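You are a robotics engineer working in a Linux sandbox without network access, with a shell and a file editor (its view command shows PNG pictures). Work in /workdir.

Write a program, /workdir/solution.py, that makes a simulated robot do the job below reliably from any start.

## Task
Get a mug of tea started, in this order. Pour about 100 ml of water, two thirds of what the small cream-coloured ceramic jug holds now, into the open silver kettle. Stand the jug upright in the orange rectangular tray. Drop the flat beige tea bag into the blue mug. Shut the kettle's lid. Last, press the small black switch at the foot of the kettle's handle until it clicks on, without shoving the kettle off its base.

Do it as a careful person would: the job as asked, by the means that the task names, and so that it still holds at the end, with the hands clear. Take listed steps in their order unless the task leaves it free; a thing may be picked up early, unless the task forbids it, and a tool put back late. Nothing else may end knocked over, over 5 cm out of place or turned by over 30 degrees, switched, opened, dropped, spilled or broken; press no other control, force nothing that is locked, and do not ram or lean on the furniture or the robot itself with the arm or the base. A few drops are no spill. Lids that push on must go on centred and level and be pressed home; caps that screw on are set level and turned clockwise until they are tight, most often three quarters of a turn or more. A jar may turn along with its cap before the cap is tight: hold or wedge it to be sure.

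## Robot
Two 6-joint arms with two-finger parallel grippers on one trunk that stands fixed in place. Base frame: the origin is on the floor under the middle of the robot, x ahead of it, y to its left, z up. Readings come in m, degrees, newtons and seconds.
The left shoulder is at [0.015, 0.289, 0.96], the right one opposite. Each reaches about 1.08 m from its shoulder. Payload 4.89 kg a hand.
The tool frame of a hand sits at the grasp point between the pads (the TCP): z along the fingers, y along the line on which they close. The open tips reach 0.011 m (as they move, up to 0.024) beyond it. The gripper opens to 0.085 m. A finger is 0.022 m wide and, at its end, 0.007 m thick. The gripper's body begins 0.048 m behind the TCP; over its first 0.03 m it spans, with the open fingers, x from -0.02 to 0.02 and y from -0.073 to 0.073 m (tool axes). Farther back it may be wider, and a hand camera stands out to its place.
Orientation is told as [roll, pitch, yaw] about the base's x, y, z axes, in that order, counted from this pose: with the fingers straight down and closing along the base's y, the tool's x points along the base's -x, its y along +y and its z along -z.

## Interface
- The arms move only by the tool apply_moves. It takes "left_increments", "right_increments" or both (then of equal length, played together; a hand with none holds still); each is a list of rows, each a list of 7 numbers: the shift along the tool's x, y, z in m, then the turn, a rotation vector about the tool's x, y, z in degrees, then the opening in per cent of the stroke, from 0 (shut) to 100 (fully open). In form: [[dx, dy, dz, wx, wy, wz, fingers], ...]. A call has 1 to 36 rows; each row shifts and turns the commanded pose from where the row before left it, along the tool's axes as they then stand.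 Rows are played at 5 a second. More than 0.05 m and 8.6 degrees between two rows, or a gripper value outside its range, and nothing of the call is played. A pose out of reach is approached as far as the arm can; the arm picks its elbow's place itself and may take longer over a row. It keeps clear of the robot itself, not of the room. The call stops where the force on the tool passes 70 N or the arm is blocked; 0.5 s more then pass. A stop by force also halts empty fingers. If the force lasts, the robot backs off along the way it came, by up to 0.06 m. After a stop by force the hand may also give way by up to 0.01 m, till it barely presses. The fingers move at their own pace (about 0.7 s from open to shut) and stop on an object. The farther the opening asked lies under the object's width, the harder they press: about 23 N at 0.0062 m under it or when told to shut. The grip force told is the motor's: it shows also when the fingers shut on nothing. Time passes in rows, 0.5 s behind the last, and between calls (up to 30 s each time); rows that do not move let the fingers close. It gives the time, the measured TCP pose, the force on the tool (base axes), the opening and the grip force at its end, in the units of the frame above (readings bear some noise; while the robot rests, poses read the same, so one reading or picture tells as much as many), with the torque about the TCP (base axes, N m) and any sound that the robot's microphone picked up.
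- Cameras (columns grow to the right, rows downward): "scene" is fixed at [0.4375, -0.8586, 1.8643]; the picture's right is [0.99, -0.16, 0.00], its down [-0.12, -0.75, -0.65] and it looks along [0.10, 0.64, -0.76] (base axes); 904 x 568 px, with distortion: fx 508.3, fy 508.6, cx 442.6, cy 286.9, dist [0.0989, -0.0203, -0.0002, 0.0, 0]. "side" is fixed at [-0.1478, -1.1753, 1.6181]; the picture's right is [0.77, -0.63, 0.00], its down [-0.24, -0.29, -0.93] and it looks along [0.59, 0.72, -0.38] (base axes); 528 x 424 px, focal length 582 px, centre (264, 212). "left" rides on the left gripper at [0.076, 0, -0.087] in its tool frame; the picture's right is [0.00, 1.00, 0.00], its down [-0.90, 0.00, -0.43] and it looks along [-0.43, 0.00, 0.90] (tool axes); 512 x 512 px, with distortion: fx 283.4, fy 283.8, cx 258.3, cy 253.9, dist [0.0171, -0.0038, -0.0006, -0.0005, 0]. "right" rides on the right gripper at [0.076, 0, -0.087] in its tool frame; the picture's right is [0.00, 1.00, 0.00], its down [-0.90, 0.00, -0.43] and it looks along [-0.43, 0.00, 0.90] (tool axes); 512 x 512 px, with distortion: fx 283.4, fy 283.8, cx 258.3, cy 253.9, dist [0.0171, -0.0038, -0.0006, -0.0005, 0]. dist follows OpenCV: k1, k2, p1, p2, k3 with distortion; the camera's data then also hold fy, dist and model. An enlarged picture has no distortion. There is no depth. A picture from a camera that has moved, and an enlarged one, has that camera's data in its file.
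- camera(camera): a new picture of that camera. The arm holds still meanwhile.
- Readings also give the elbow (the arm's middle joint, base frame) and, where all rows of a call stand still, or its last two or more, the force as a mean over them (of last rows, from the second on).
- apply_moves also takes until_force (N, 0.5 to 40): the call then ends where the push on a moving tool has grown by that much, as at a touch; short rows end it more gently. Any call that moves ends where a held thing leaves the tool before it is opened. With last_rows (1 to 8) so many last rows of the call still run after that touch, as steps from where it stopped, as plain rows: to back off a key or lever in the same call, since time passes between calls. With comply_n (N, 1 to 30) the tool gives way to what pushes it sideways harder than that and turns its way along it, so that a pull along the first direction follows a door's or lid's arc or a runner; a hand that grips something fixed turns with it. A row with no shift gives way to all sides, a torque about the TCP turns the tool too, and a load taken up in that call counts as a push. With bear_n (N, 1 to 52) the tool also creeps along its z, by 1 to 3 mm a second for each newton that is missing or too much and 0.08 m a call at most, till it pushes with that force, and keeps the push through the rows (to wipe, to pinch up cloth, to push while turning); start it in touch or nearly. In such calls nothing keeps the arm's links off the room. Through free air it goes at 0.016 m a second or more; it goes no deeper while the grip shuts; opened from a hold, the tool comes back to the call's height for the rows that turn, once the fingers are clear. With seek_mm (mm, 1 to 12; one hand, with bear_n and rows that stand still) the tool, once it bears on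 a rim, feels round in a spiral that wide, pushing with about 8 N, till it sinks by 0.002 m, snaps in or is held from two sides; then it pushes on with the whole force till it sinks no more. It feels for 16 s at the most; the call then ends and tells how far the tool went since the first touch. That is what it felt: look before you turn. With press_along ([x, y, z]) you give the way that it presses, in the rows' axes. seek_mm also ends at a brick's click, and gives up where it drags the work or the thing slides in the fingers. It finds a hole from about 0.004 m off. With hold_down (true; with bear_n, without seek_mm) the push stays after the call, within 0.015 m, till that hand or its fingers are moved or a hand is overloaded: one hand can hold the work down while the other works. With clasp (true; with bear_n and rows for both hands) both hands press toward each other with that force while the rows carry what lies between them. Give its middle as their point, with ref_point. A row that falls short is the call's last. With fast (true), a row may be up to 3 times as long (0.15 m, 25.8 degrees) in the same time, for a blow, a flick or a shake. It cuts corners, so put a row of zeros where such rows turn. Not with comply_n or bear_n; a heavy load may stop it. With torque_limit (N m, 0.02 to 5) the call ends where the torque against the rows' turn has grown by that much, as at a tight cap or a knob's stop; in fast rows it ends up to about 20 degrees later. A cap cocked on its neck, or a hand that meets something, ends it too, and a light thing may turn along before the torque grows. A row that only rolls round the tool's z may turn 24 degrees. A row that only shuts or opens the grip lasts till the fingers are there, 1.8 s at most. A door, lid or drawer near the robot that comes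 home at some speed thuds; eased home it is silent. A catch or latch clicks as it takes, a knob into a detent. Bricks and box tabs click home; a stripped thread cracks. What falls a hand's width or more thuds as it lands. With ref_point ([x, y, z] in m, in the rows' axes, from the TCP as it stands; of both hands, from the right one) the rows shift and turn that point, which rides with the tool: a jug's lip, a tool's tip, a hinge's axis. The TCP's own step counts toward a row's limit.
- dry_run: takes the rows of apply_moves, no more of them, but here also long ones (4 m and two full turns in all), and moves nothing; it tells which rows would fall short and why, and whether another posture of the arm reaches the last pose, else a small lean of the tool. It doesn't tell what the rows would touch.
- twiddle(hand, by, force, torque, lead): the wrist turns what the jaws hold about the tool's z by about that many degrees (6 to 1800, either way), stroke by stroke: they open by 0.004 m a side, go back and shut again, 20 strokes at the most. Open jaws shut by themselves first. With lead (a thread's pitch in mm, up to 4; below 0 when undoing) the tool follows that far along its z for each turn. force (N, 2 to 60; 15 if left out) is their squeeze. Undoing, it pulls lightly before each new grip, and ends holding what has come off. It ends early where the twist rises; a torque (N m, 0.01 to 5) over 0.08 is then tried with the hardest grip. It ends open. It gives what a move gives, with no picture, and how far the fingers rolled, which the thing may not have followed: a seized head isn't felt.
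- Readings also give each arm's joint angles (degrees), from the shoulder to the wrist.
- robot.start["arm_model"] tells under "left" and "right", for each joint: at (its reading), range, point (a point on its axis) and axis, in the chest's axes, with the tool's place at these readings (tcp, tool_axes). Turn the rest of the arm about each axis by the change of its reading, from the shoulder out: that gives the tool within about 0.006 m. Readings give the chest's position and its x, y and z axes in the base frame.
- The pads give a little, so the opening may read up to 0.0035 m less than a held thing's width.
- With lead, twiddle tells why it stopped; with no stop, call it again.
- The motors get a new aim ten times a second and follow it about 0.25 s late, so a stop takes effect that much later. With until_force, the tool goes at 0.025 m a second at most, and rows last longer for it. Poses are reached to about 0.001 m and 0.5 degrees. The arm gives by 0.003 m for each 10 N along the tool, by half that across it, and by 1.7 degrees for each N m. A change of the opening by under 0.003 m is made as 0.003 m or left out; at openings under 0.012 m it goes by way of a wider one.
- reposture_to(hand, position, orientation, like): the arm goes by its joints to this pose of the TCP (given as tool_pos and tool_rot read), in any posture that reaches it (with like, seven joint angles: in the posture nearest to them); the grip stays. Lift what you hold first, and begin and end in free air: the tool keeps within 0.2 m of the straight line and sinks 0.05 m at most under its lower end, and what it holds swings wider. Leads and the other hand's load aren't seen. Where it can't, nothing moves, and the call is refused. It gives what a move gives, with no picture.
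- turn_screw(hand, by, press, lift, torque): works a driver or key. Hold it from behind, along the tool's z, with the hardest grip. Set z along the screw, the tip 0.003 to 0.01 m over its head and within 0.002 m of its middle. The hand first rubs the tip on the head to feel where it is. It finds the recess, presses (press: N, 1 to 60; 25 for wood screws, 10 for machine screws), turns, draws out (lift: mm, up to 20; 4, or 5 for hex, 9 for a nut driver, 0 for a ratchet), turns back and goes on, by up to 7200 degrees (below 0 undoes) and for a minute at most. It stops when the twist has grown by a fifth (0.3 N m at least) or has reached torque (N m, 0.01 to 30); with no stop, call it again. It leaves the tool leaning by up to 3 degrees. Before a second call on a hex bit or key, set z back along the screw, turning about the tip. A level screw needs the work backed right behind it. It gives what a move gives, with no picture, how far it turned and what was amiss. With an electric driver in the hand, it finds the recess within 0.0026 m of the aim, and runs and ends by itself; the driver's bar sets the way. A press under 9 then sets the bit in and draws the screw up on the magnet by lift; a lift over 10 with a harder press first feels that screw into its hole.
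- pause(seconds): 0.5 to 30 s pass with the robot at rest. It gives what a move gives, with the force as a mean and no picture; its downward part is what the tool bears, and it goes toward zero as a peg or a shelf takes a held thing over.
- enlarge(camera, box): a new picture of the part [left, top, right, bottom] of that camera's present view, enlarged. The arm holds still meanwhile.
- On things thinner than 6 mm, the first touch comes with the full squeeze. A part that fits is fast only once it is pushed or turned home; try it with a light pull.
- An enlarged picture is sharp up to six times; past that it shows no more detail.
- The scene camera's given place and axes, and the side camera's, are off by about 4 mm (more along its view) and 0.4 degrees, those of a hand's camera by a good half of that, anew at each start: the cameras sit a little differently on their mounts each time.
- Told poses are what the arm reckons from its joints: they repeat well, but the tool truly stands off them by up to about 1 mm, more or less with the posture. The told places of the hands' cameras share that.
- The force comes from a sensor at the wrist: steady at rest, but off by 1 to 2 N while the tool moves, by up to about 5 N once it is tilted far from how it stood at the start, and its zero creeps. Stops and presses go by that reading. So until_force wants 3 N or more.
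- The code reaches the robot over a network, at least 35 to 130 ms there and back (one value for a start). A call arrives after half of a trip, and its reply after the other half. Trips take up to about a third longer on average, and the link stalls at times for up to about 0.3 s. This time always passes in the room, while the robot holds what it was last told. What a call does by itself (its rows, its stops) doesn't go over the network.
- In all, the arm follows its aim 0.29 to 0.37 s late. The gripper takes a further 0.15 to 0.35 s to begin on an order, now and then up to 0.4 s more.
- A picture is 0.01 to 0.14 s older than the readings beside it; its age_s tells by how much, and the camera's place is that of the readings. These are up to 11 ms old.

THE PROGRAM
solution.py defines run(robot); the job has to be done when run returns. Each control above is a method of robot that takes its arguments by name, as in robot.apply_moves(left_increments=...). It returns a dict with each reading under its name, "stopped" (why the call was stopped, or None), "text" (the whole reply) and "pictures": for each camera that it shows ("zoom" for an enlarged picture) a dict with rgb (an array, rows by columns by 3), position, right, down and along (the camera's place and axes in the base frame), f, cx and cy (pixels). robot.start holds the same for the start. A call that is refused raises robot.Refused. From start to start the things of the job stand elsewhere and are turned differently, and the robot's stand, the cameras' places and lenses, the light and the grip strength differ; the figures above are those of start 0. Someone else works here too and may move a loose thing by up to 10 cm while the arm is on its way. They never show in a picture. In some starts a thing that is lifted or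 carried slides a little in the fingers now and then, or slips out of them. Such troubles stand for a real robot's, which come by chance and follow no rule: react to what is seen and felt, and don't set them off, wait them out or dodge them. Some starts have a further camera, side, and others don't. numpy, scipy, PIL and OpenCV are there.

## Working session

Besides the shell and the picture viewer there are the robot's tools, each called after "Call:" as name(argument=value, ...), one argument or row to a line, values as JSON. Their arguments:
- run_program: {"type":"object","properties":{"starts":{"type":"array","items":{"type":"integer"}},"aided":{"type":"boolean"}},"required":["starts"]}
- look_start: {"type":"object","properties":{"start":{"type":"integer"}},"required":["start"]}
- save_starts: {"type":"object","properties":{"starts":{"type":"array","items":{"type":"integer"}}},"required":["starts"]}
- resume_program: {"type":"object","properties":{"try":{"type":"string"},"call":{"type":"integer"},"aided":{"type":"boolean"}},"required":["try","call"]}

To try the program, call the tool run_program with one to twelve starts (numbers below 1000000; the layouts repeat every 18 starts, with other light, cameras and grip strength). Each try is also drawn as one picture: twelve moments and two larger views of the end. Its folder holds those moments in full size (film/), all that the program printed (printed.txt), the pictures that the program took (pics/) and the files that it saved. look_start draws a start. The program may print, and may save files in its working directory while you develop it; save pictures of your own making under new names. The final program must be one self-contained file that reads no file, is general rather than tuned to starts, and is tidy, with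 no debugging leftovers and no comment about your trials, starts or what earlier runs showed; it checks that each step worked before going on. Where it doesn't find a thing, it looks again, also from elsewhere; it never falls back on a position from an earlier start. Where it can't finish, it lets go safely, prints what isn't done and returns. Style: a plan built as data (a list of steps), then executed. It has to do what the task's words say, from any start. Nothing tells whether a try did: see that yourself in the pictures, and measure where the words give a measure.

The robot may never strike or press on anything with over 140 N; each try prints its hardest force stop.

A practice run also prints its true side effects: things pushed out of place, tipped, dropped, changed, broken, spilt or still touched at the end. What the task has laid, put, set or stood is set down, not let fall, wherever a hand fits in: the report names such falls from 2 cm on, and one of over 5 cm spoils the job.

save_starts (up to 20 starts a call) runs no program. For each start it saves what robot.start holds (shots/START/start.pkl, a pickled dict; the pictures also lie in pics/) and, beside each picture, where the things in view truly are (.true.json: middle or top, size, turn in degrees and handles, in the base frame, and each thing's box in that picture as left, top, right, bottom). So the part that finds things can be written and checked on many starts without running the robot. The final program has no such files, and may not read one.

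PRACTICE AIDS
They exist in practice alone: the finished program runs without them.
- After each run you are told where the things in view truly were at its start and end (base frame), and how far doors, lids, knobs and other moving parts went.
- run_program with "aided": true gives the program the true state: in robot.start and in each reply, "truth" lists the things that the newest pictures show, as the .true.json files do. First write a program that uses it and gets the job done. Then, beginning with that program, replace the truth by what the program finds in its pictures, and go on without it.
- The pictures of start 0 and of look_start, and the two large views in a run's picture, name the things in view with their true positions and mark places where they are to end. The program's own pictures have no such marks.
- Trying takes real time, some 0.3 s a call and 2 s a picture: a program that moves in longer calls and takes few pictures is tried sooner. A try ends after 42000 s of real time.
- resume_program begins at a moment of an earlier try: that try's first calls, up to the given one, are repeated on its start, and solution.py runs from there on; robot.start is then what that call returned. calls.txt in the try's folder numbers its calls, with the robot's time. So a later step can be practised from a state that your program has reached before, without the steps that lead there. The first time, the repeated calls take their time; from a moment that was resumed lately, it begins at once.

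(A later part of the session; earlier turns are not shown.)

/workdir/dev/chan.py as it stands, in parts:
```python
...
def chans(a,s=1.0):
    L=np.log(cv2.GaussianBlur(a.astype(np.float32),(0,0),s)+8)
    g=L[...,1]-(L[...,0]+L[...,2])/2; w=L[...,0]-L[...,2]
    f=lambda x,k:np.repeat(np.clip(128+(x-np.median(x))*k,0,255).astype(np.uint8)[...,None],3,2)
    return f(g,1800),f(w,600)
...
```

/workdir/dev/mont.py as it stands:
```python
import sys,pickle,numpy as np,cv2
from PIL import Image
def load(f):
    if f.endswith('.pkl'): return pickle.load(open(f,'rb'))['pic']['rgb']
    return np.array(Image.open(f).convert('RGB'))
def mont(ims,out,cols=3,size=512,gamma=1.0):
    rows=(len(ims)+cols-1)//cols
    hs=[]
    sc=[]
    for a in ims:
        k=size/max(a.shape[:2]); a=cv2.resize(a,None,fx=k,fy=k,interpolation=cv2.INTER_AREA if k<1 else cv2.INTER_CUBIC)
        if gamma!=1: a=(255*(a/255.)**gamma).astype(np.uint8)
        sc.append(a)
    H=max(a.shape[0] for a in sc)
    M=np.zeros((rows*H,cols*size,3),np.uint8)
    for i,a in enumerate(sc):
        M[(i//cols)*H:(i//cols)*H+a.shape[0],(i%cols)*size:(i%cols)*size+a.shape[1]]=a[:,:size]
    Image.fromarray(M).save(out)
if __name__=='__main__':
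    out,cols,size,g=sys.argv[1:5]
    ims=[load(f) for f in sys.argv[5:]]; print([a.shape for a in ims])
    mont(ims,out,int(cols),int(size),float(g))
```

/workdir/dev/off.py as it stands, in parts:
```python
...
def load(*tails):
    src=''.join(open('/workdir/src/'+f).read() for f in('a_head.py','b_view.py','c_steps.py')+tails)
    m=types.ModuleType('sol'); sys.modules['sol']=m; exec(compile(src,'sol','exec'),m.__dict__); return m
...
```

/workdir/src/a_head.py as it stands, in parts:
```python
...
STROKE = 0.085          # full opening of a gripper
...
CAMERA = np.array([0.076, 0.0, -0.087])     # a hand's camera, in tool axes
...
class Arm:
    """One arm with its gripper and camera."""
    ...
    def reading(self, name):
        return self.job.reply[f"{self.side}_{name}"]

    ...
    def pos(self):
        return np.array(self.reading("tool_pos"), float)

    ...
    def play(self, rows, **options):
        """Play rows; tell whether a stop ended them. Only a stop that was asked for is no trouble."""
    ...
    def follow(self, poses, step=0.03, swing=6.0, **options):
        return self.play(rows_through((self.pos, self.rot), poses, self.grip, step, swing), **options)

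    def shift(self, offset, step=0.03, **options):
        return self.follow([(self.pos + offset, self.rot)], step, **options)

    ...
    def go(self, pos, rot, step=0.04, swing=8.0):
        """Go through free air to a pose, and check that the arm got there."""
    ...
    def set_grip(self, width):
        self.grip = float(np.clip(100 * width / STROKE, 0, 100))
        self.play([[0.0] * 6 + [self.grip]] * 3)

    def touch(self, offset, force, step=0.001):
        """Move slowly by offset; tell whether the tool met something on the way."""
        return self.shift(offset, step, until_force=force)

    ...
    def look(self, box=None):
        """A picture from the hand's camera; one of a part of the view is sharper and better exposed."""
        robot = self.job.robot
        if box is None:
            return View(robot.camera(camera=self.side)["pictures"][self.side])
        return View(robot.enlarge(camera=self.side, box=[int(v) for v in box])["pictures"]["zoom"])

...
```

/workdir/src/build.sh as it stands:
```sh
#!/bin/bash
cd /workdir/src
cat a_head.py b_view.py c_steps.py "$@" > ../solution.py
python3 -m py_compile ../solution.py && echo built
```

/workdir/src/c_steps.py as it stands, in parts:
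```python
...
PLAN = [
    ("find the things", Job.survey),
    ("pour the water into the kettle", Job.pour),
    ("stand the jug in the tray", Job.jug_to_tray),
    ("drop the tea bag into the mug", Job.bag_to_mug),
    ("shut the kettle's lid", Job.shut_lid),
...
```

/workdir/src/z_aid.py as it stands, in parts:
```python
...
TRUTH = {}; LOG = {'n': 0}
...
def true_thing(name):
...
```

View /workdir/view/a.png

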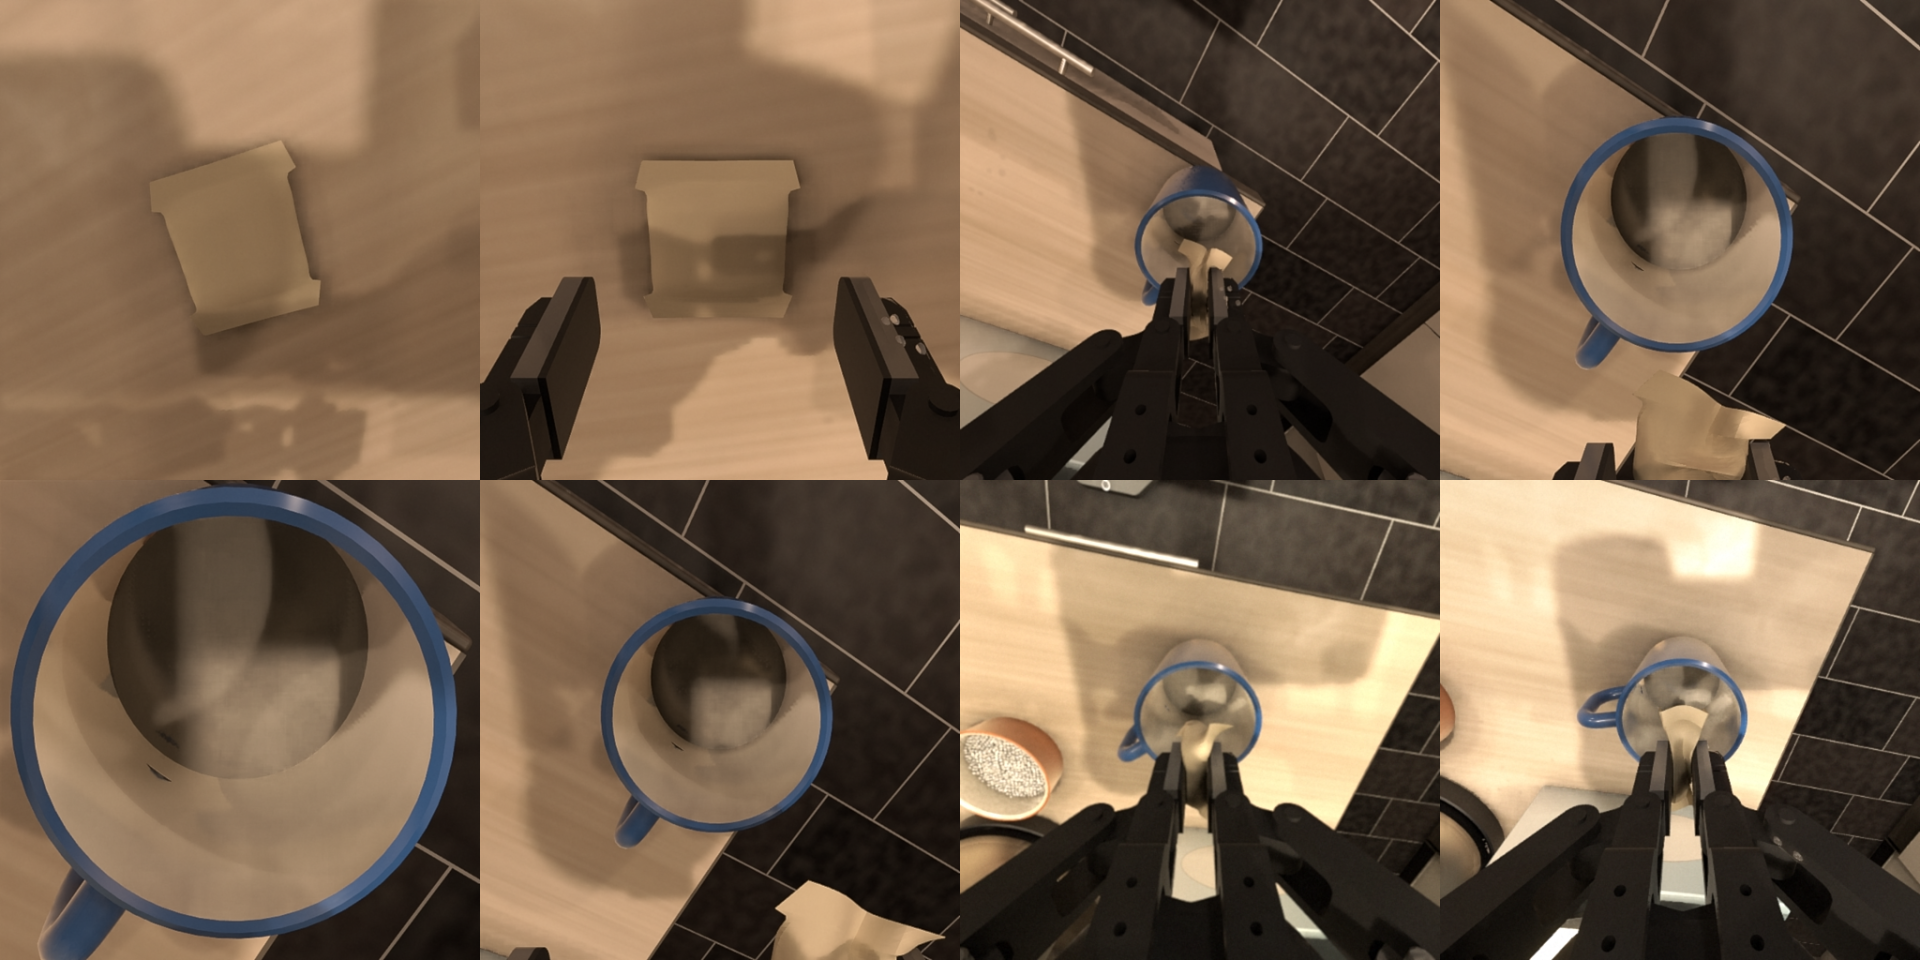

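```bash
cd /workdir/src; cat > z_res0.py <<'E'
_arm=Arm.__init__
def arm_init(self,job,side):
    st=job.robot.start
    if side not in st['pictures']: st['pictures']=dict(st['pictures'],**job.robot.r.camera(camera=side)['pictures'])
    _arm(self,job,side)
Arm.__init__=arm_init
def cam_pose(eye,target):
    a=(target-eye)/np.linalg.norm(target-eye); r=-np.cross(a,Z); r/=np.linalg.norm(r); d=np.cross(a,r)
    C=np.array([[0,1,0],[-0.903,0,-0.4295],[-0.4295,0,0.903]]).T
    R=np.array([r,d,a]).T@C.T
    return eye-R@CAMERA,R
E
cat > z_res.py <<'E'
def watch(job):
    a=job.left; a.grip=0
    def see(tag):
        a.look([136,150,376,390]); print(tag,a.pos,a.opening,TRUTH['tea bag']['centre'])
    see('start')
    a.set_grip(0.052); see('open52')
    a.shift(0.012*Z); a.set_grip(0.07); see('open70')
    for k in range(2):
        a.play([[0,0,-0.02,0,0,0,a.grip],[0,0,0.02,0,0,0,a.grip]]*3,fast=True); see('shake')
    a.shift(0.05*Z); see('up')
PLAN[:]=[('watch',watch)]
E
./build.sh z_aid.py z_fake.py z_res0.py z_res.py
```

```text
built
```

Call:
resume_program(
  try="012_start218",
  call=115,
  aided=true,
)

```text
start 218: the program ran to its end; ended at 218 s after 14 calls; force stops 0; side effects: none; picture: runs/013_start218/film.png
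truly, at the start (base frame, m): milk jug middle [0.517, -0.106, 0.971], turned 125.0 degrees; kettle middle [0.831, 0.149, 1.031], turned -78.0 degrees; parts tray middle [0.551, -0.43, 0.94], turned -5.0 degrees; tea bag middle [0.55, 0.03, 0.924]; mug middle [0.5, 0.508, 0.966], turned -7.0 degrees; kettle lid middle [0.836, 0.13, 1.177], turned to 82.0 degrees (shut 0.0, open 82.0); kettle switch middle [0.89, 0.088, 0.958], turned to -0.0 degrees (shut 0.0, open 14.0)
truly, at the end (base frame, m): milk jug middle [0.556, -0.439, 0.975], turned -132.0 degrees; kettle middle [0.831, 0.149, 1.031], turned -78.0 degrees; parts tray middle [0.551, -0.43, 0.94], turned -5.0 degrees; tea bag middle [0.465, 0.527, 1.065]; mug middle [0.5, 0.514, 0.966], turned -6.0 degrees; kettle lid middle [0.836, 0.131, 1.177], turned to 81.9 degrees (shut 0.0, open 82.0); kettle switch middle [0.89, 0.088, 0.958], turned to -0.0 degrees (shut 0.0, open 14.0); wipes pack middle [0.782, 0.455, 1.054], turned -88.0 degrees; tissue box middle [0.782, 0.445, 0.972], turned -87.0 degrees; sugar dish middle [0.655, 0.188, 0.939], turned -90.0 degrees; cutlery drawer middle [0.662, 0.25, 0.783], slid to 0.0 (shut 0.0, open 0.42)
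truly, parts that move: kettle lid turns from 0 (shut) to 82 (open) degrees: 82 at the start, 81.9 to 82 on the way, 81.9 at the end; kettle switch turns from 0 (shut) to 14 (open) degrees: -0 at the start, -0 to -0 on the way, -0 at the end; cutlery drawer slides from 0 (shut) to 420 (open) mm: 0 at the start, 0 to 0 on the way, 0 at the end; utensil drawer slides from 0 (shut) to 420 (open) mm: 0 at the start, 0 to 0 on the way, 0 at the end
start [0.4808 0.5103 1.0156] 0.0084 [0.482, 0.512, 0.998]
open52 [0.481  0.5102 1.0149] 0.0524 [0.477, 0.516, 1.003]
open70 [0.481  0.5102 1.0285] 0.0703 [0.468, 0.529, 1.016]
shake [0.4809 0.51   1.0285] 0.0703 [0.465, 0.527, 1.015]
shake [0.4809 0.5101 1.0285] 0.0703 [0.465, 0.527, 1.016]
up [0.4811 0.5102 1.078 ] 0.0703 [0.465, 0.527, 1.065]
```

```bash
cd /workdir; python3 dev/mont.py view/a.png 3 480 0.8 runs/013_start218/*.pkl
```

```text
[(512, 512, 3), (512, 512, 3), (512, 512, 3), (512, 512, 3), (512, 512, 3), (512, 512, 3)]
```

View /workdir/view/a.png

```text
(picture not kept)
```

```bash
cd /workdir; for r in 004 005 006 007; do echo == $r; grep -n -A14 "def bag_to_mug" runs/${r}_start12/solution.py | grep -i "grip\|width"; grep -n "width in\|set_grip(0\.0" runs/${r}_start12/solution.py | head -5; head -c 900 runs/${r}_start12/printed.txt; done
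```

```text
== 004
left at [0.2998 0.4492 1.3297] err [-0.0002 -0.0008 -0.0003] 0.22 [-40.9, -29.3, 0.0, 81.3, 51.9, 89.8, -41.0] [-0.6, -0.3, -0.6] 0.0851 t 2.2
right at [ 0.5996 -0.1499  1.1502] err [-0.0004  0.0001  0.0002] 0.1 [14.8, 8.1, 0.0, 83.2, 100.9, 92.5, 14.5] [0.4, -0.2, -0.1] 0.0851 t 4.6
right at [0.5602 0.0305 1.0991] err [ 0.0002  0.0005 -0.0009] 0.14 [30.5, 23.2, 0.0, 68.2, 91.4, 90.1, 30.6] [-0.2, -0.1, 0.0] 0.0851 t 6.9
right at [0.5505 0.0292 1.1004] err [ 0.0005 -0.0008  0.0004] 0.35 [30.8, 22.0, 0.0, 69.6, 91.6, 89.7, -59.5] [0.2, -0.2, -0.1] 0.0851 t 10.2
right at [ 0.5993 -0.05    1.2009] err [-0.0007  0.      0.0009] 0.2 [17.3, 2.0, 0.0, 96.8, 136.5, 75.8, -17.8] [1.0, -1.6, 0.2] 0.0851 t 12.7
right at [ 0.7201 -0.0497  1.1395] err [ 0.0001  0.0003 -0.0005] 0.12 [9.7, 17.8, 0.0, 92.5, 152.5, 60.3, -28.7] [0.6, -2.0, 0.9] 0.0851 t 14.3
right at [ 0.8396 -0.0401  1.1005] err [-0.000== 005
right at [ 0.4199 -0.4503  1.3009] err [-0.0001 -0.0003  0.0009] 0.22 [-26.8, -15.8, 0.0, 79.5, 63.6, 89.8, -26.8] [-0.2, 0.3, 0.1] 0.0851 t 2.4
left at [0.5333, -0.062, 1.0679] err [-0.0003  0.0003  0.0007] F [1.1, -0.4, -0.3] None open 0.0851 0.0 {'t': 5.6}
left at [0.5883, -0.1083, 0.9965] err [ 0.0005 -0.0006 -0.    ] F [0.8, 0.2, -0.4] [0.67, -0.08, -0.34] open 0.0851 0.0 {'t': 8.3}
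left at [0.5877, -0.1077, 0.9963] err [-0.0001  0.     -0.0002] F [0.4, -0.6, -0.6] [0.23, -0.6, -0.58] open 0.0608 40.4 {'t': 10.6}
{'name': 'milk jug', 'centre': [0.604, -0.11, 0.971], 'size': [0.071, 0.096, 0.101], 'yaw': -90.0, 'tilt': 0, 'foot_top_z': [0.92, 1.021]}
left at [0.5883, -0.1082, 1.0163] err [ 0.0005 -0.0005 -0.0002] F [1.1, -0.8, -3.5] [1.06, -0.69, -3.61] open 0.0608 40.1 {'t': 14.4}
{'name': 'milk jug', 'centre': [0.604, -0.11, 0.99], 'size': [0.071, 0.096, 0.101], 'yaw': -90.0, 'tilt== 006
463-        arm.set_grip(0.058)
463:        arm.set_grip(0.058)
470:        arm.set_grip(0.04)
481:        arm.set_grip(0.06)
== look over the worktop 0.0
   lid 82.0 [0.831, 0.149, 1.031] 0
   lid 82.0 [0.831, 0.149, 1.031] 0
== take the jug 19.8
   stop: stopped in row 14 (right hand): the force on the tool changed by as much as was asked; the commanded pose now lies on the row's line, as far along as the tool got
   held left open 0.0576 tilt 1 foot 0.935 model 0.9357 [25.6, 30.6, 0.0, 109.3, 201.5, 62.2, 165.8]
== pour the water into the kettle 65.2
   held left open 0.0576 tilt 1 foot 1.115 model 1.1157 [-16.6, 10.6, 0.0, 97.8, 131.0, 26.8, 115.0]
pour 147.6635929879351 48.442395325290065 47.22617182797371 73.49487477412524
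   held left open 0.0576 tilt 1 foot 1.115 model 1.1163 [-16.4, 10.5, 0.0, 97.4, 130.2, 27.4, 114.2]
== put the jug down for the other hand 101.9
   held left open 0.0576 tilt 1 foot 0.943 model 0.9446 [25.5, 29.7, 0.0, 109.1, 200.2, 61.9, 165.9]
   stop: stopped in row 12 (left hand): == 007
479-        arm.set_grip(0.058)
479:        arm.set_grip(0.058)
486:        arm.set_grip(0.034)
497:        arm.set_grip(0.06)
== prime 171.8
== drop the tea bag into the mug 171.8
   stop: stopped in row 14 (left hand): the force on the tool changed by as much as was asked; the commanded pose now lies on the row's line, as far along as the tool got
touch [0.5533 0.0299 0.9394] [-0.3 -0.5  0.4]
grip [0.5534 0.0296 0.9449] [-0.2  0.3 -0.3] 0.034 0.1
== shut the kettle's lid 212.5
   lid 81.9 [0.831, 0.149, 1.031] 0
[]
   lid 3.1 [0.831, 0.149, 1.031] 0
   stop: stopped in row 20 (right hand): the force on the tool changed by as much as was asked; the commanded pose now lies on the row's line, as far along as the tool got
touch True [0.8119 0.1784 1.1767] [0.8 0.4 1.5] []
press [0.8118 0.1785 1.1766] [0.8 0.8 2.4] [] None
press [0.8118 0.1785 1.1763] [1.4 0.9 3.8] [] None
press [0.8116 0.1786 1.176 ] [1.7 1.3 5.4] [] None
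press [0.8115 0.1786 1.1758] [2.3 1.8 6.8] [] None
press [0.8115 0.1787 1.1755] [2.8 1.8 8.3]
```

```bash
cd /workdir/src; cat > z_res.py <<'E'
def watch(job):
    a=job.left; a.grip=100*0.062/STROKE; home=a.pos.copy()
    def see(tag):
        a.look([156,200,356,400]); print(tag,a.pos,a.opening,a.reading('gripper_force'),TRUTH['tea bag']['centre'])
    for w in (0.026,0.02,0.015):
        for rise, width in ((0.0035, 0.04), (0.002, w)):
            a.shift(rise * Z, 0.003); a.set_grip(width)
        a.shift(0.04*Z,0.01); see('held %g'%w)
        a.follow([(a.pos+d,a.rot) for d in(0.05*Y+0.03*Z,-0.03*Y,0*Y)],step=0.04); see('moved')
        a.shift(-0.036*Z,0.01); a.set_grip(0.062); a.shift(0.03*Z); see('let go')
        b=true_thing('tea bag'); a.go(b.at+0.027*Z,a.rot,step=0.01); a.touch(-0.016*Z,4)
PLAN[:]=[('watch',watch)]
E
./build.sh z_aid.py z_fake.py z_res0.py z_res.py
```

```text
built
```

Call:
resume_program(
  try="012_start218",
  call=105,
  aided=true,
)

```text
start 218: the program ran to its end; ended at 251 s after 44 calls; force stops 0; side effects: none; picture: runs/014_start218/film.png
truly, at the start (base frame, m): milk jug middle [0.517, -0.106, 0.971], turned 125.0 degrees; kettle middle [0.831, 0.149, 1.031], turned -78.0 degrees; parts tray middle [0.551, -0.43, 0.94], turned -5.0 degrees; tea bag middle [0.55, 0.03, 0.924]; mug middle [0.5, 0.508, 0.966], turned -7.0 degrees; kettle lid middle [0.836, 0.13, 1.177], turned to 82.0 degrees (shut 0.0, open 82.0); kettle switch middle [0.89, 0.088, 0.958], turned to -0.0 degrees (shut 0.0, open 14.0)
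truly, at the end (base frame, m): milk jug middle [0.556, -0.439, 0.975], turned -132.0 degrees; kettle middle [0.831, 0.149, 1.031], turned -78.0 degrees; parts tray middle [0.551, -0.43, 0.94], turned -5.0 degrees; tea bag middle [0.555, 0.038, 0.927]; mug middle [0.5, 0.508, 0.966], turned -7.0 degrees; kettle lid middle [0.836, 0.131, 1.177], turned to 81.9 degrees (shut 0.0, open 82.0); kettle switch middle [0.89, 0.088, 0.958], turned to -0.0 degrees (shut 0.0, open 14.0); sugar dish middle [0.655, 0.188, 0.939], turned -90.0 degrees; plastic cup middle [0.765, -0.072, 0.968], turned -90.0 degrees; cutlery drawer middle [0.662, 0.25, 0.783], slid to 0.0 (shut 0.0, open 0.42); kettle base middle [0.825, 0.178, 0.931], turned -78.0 degrees; plastic cup middle [0.865, -0.128, 0.968], turned -90.0 degrees; teaspoon middle [0.749, -0.296, 0.923], turned -28.0 degrees; tea box middle [0.885, -0.202, 0.957], turned -72.0 degrees; utensil drawer middle [0.662, -0.35, 0.783], slid to 0.0 (shut 0.0, open 0.42); juice bottle middle [0.975, -0.053, 1.064], turned -80.0 degrees
truly, parts that move: kettle lid turns from 0 (shut) to 82 (open) degrees: 82 at the start, 81.9 to 82 on the way, 81.9 at the end; kettle switch turns from 0 (shut) to 14 (open) degrees: -0 at the start, -0 to -0 on the way, -0 at the end; cutlery drawer slides from 0 (shut) to 420 (open) mm: 0 at the start, 0 to 0 on the way, 0 at the end; utensil drawer slides from 0 (shut) to 420 (open) mm: 0 at the start, 0 to 0 on the way, 0 at the end
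held 0.026 [0.5499 0.0301 0.9842] 0.0252 0.3 [0.553, 0.032, 0.971]
moved [0.5499 0.0306 0.9839] 0.0252 0.1 [0.553, 0.032, 0.97]
let go [0.5504 0.0301 0.9775] 0.0624 0.1 [0.553, 0.032, 0.927]
held 0.02 [0.5527 0.0326 0.9835] 0.0184 0.6 [0.555, 0.034, 0.969]
moved [0.5525 0.0323 0.9837] 0.0184 0.7 [0.555, 0.033, 0.969]
let go [0.5528 0.0322 0.9778] 0.0616 0.1 [0.556, 0.035, 0.927]
held 0.015 [0.5566 0.0352 0.9843] 0.0163 5.7 [0.556, 0.037, 0.966]
moved [0.556  0.035  0.9842] 0.0161 5.4 [0.555, 0.037, 0.966]
let go [0.556  0.035  0.9786] 0.0619 0.0 [0.555, 0.038, 0.927]
```

```bash
cd /workdir; python3 dev/mont.py view/a.png 3 420 0.8 runs/014_start218/*.pkl
```

```text
[(512, 512, 3), (512, 512, 3), (512, 512, 3), (512, 512, 3), (512, 512, 3), (512, 512, 3), (512, 512, 3), (512, 512, 3), (512, 512, 3)]
```

View /workdir/view/a.png

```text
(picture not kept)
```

```bash
cd /workdir; python3 dev/mont.py view/a.png 4 480 1 runs/012_start{220,222,224,229,231,233,218,219}/00[012]_search*.pkl
```

```text
[(512, 512, 3), (512, 512, 3), (512, 512, 3), (512, 512, 3), (512, 512, 3), (512, 512, 3), (512, 512, 3), (512, 512, 3), (512, 512, 3), (512, 512, 3), (512, 512, 3), (512, 512, 3), (512, 512, 3), (512, 512, 3), (512, 512, 3), (512, 512, 3), (512, 512, 3), (512, 512, 3), (512, 512, 3), (512, 512, 3), (512, 512, 3), (512, 512, 3), (512, 512, 3), (512, 512, 3)]
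```

View /workdir/view/a.png

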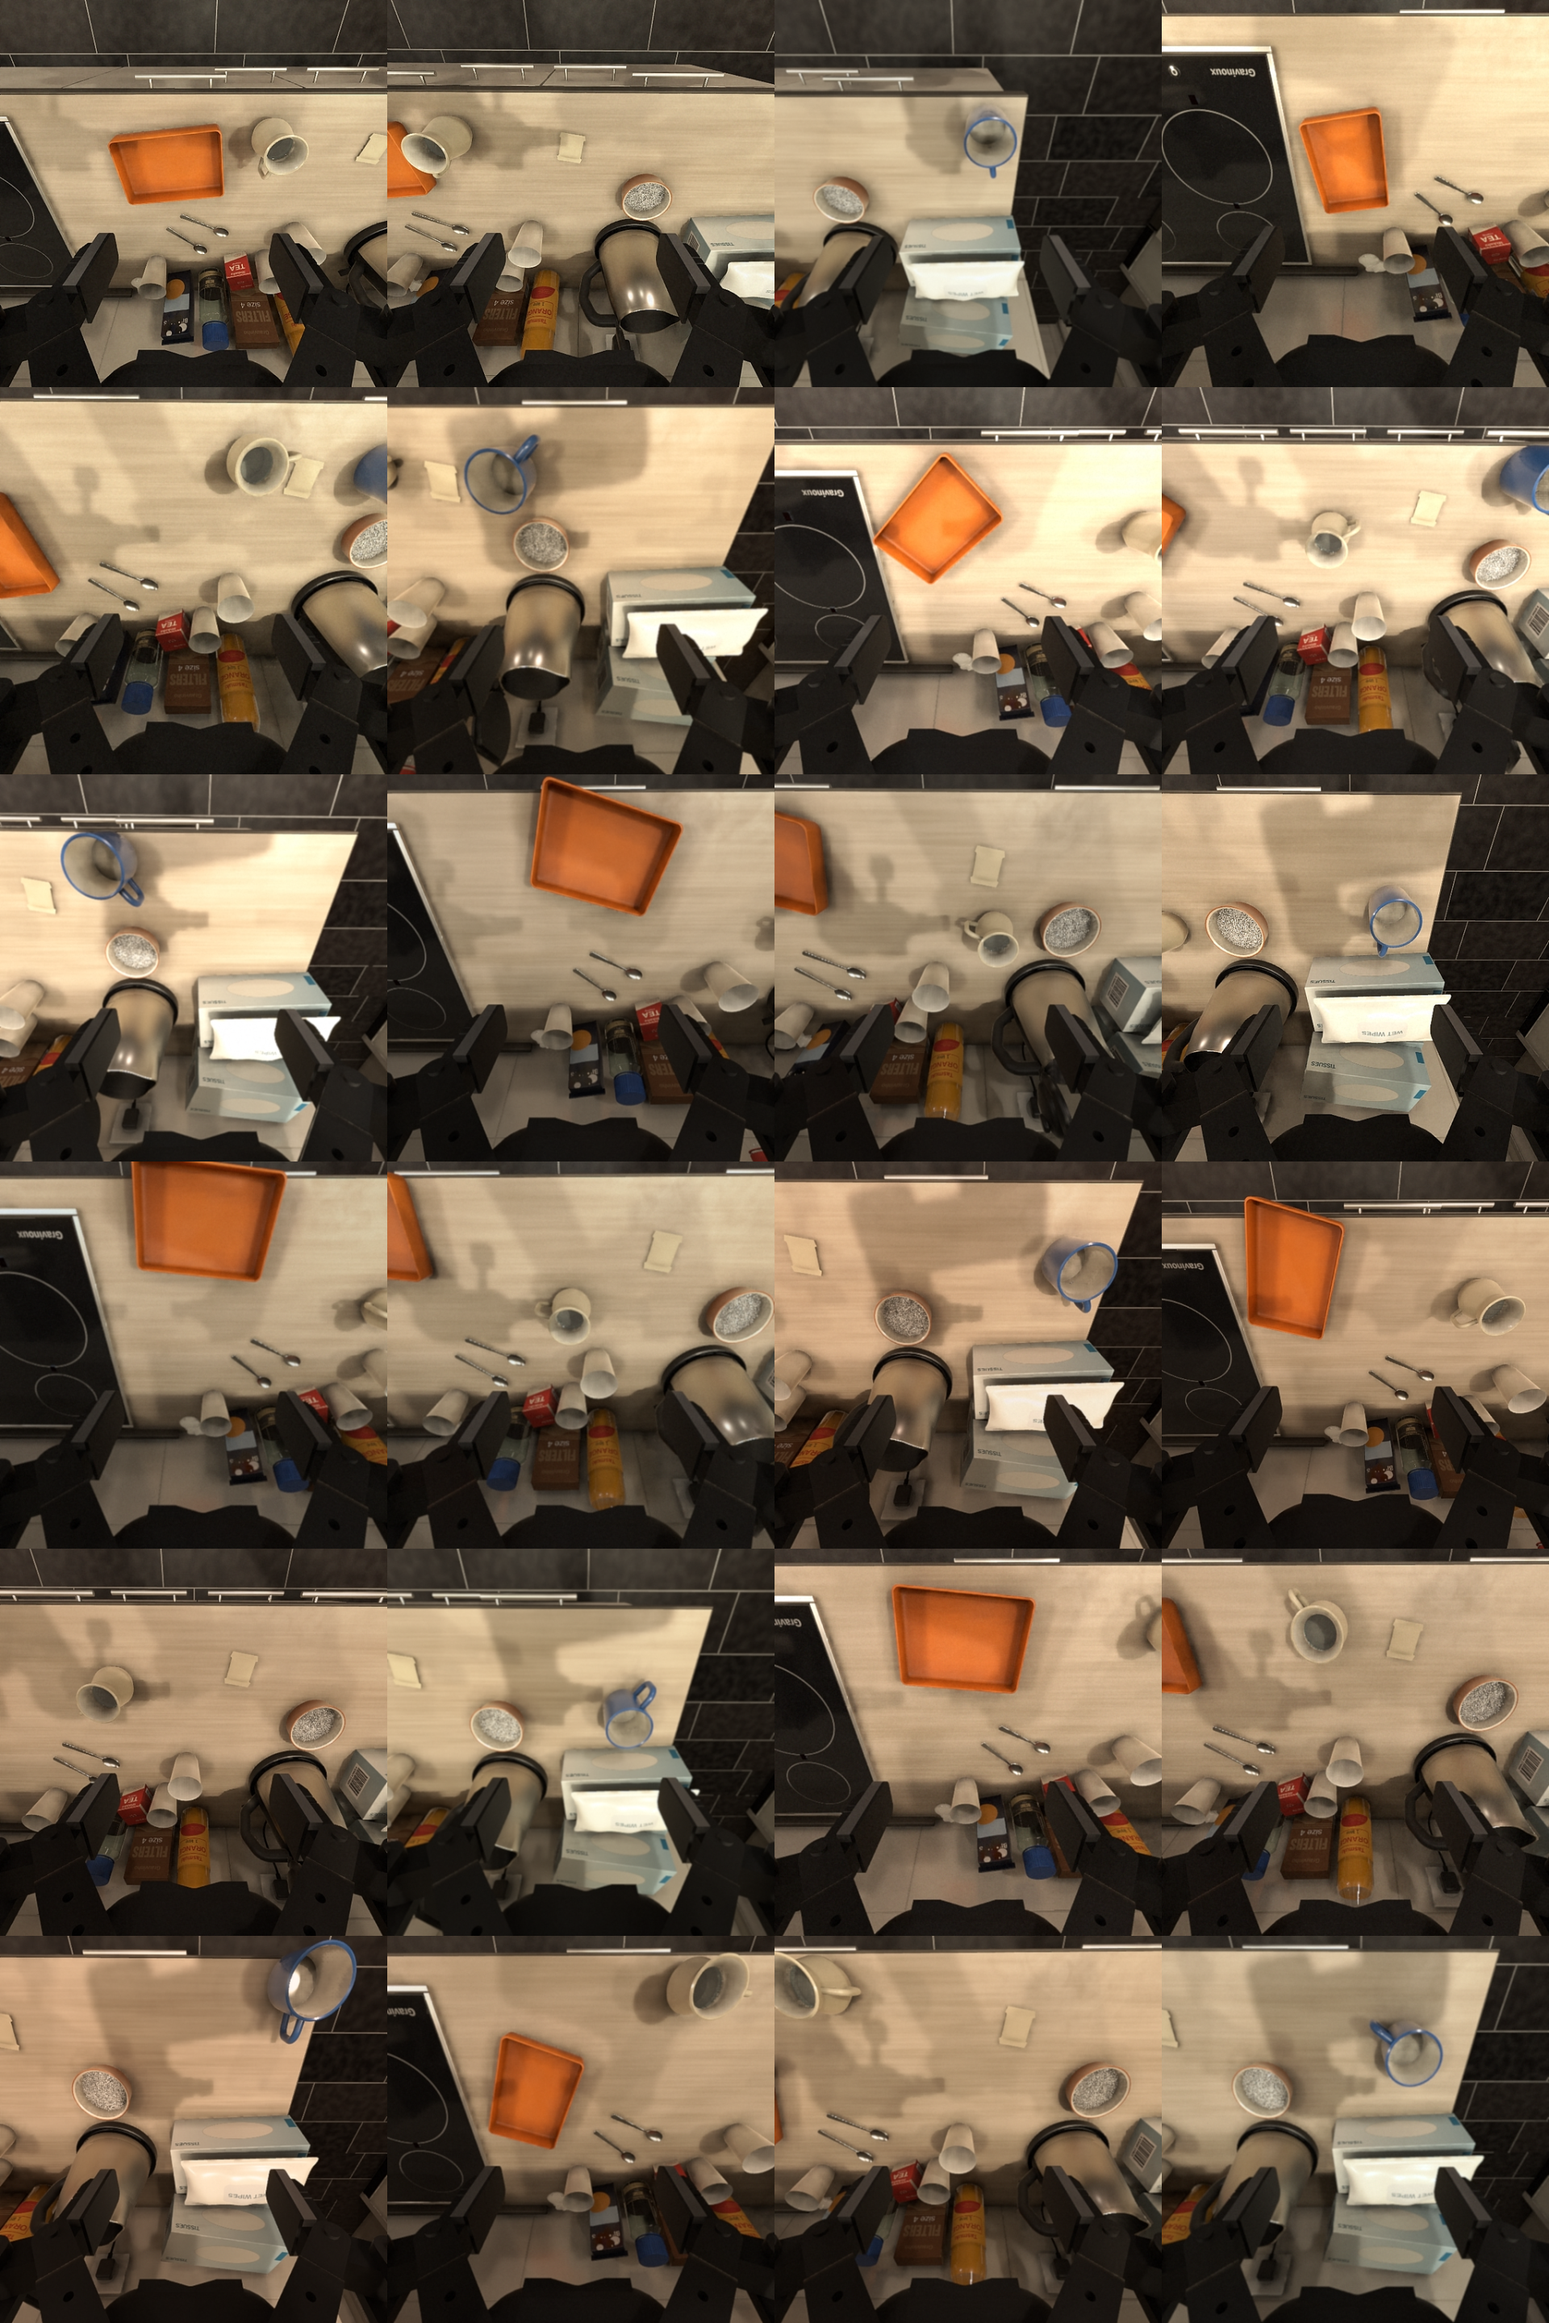

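```bash
cd /workdir; cat > dev/chan2.py <<'E'
import sys,pickle,glob,cv2,numpy as np
sys.path.insert(0,'/workdir/dev'); from mont import *; from chan import chans
cols=int(sys.argv[1]); size=int(sys.argv[2]); ims=[load(f) for f in sys.argv[3:]]; out=[]
for i in range(0,len(ims),cols):
    g=ims[i:i+cols]; g+= [g[0]*0]*(cols-len(g)); C=[chans(a,1.5) for a in g]; out+=g+[c[0] for c in C]+[c[1] for c in C]
mont(out,'/workdir/view/a.png',cols,size)
E
ls runs/012_start220/*.pkl | xargs -n1 basename | tr '\n' ' '; python3 dev/chan2.py 7 270 runs/012_start{220,222,224,229,231,233,218}/006*.pkl runs/012_start{220,222,224,229,231,233,218}/*confirm-jug_l*.pkl
```

```text
000_search_rz.pkl 001_search_rz.pkl 002_search_lz.pkl 003_locate_kettle_lz.pkl 004_locate_kettle_lz.pkl 005_locate_kettle_lz.pkl 006_inspect-jug_rz.pkl 007_confirm-jug_rz.pkl 008_inspect-jug_rz.pkl 009_confirm-jug_lz.pkl 010_check_hold_lz.pkl 011_check_hold_lz.pkl 012_check_hold_lz.pkl 013_check_hold_lz.pkl 014_inspect-tray_rz.pkl 015_inspect-jug_rz.pkl 016_confirm-jug_rz.pkl 017_check_hold_rz.pkl 018_jug_to_tray_r.pkl 019_check_hold_rz.pkl 020_check_hold_rz.pkl 021_inspect-jug_rz.pkl 022_inspect-jug_rz.pkl 023_inspect-tray_rz.pkl 024_inspect-mug_lz.pkl 025_inspect-bag_lz.pkl 026_confirm-bag_lz.pkl 027_bag_to_mug_l.pkl 028_inspect-mug_lz.pkl 029_bag_to_mug_lz.pkl 030_locate_kettle_rz.pkl 031_locate_kettle_rz.pkl 032_shut_lid_rz.pkl 033_press_switch_rz.pkl 034_press_switch_rz.pkl 
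```

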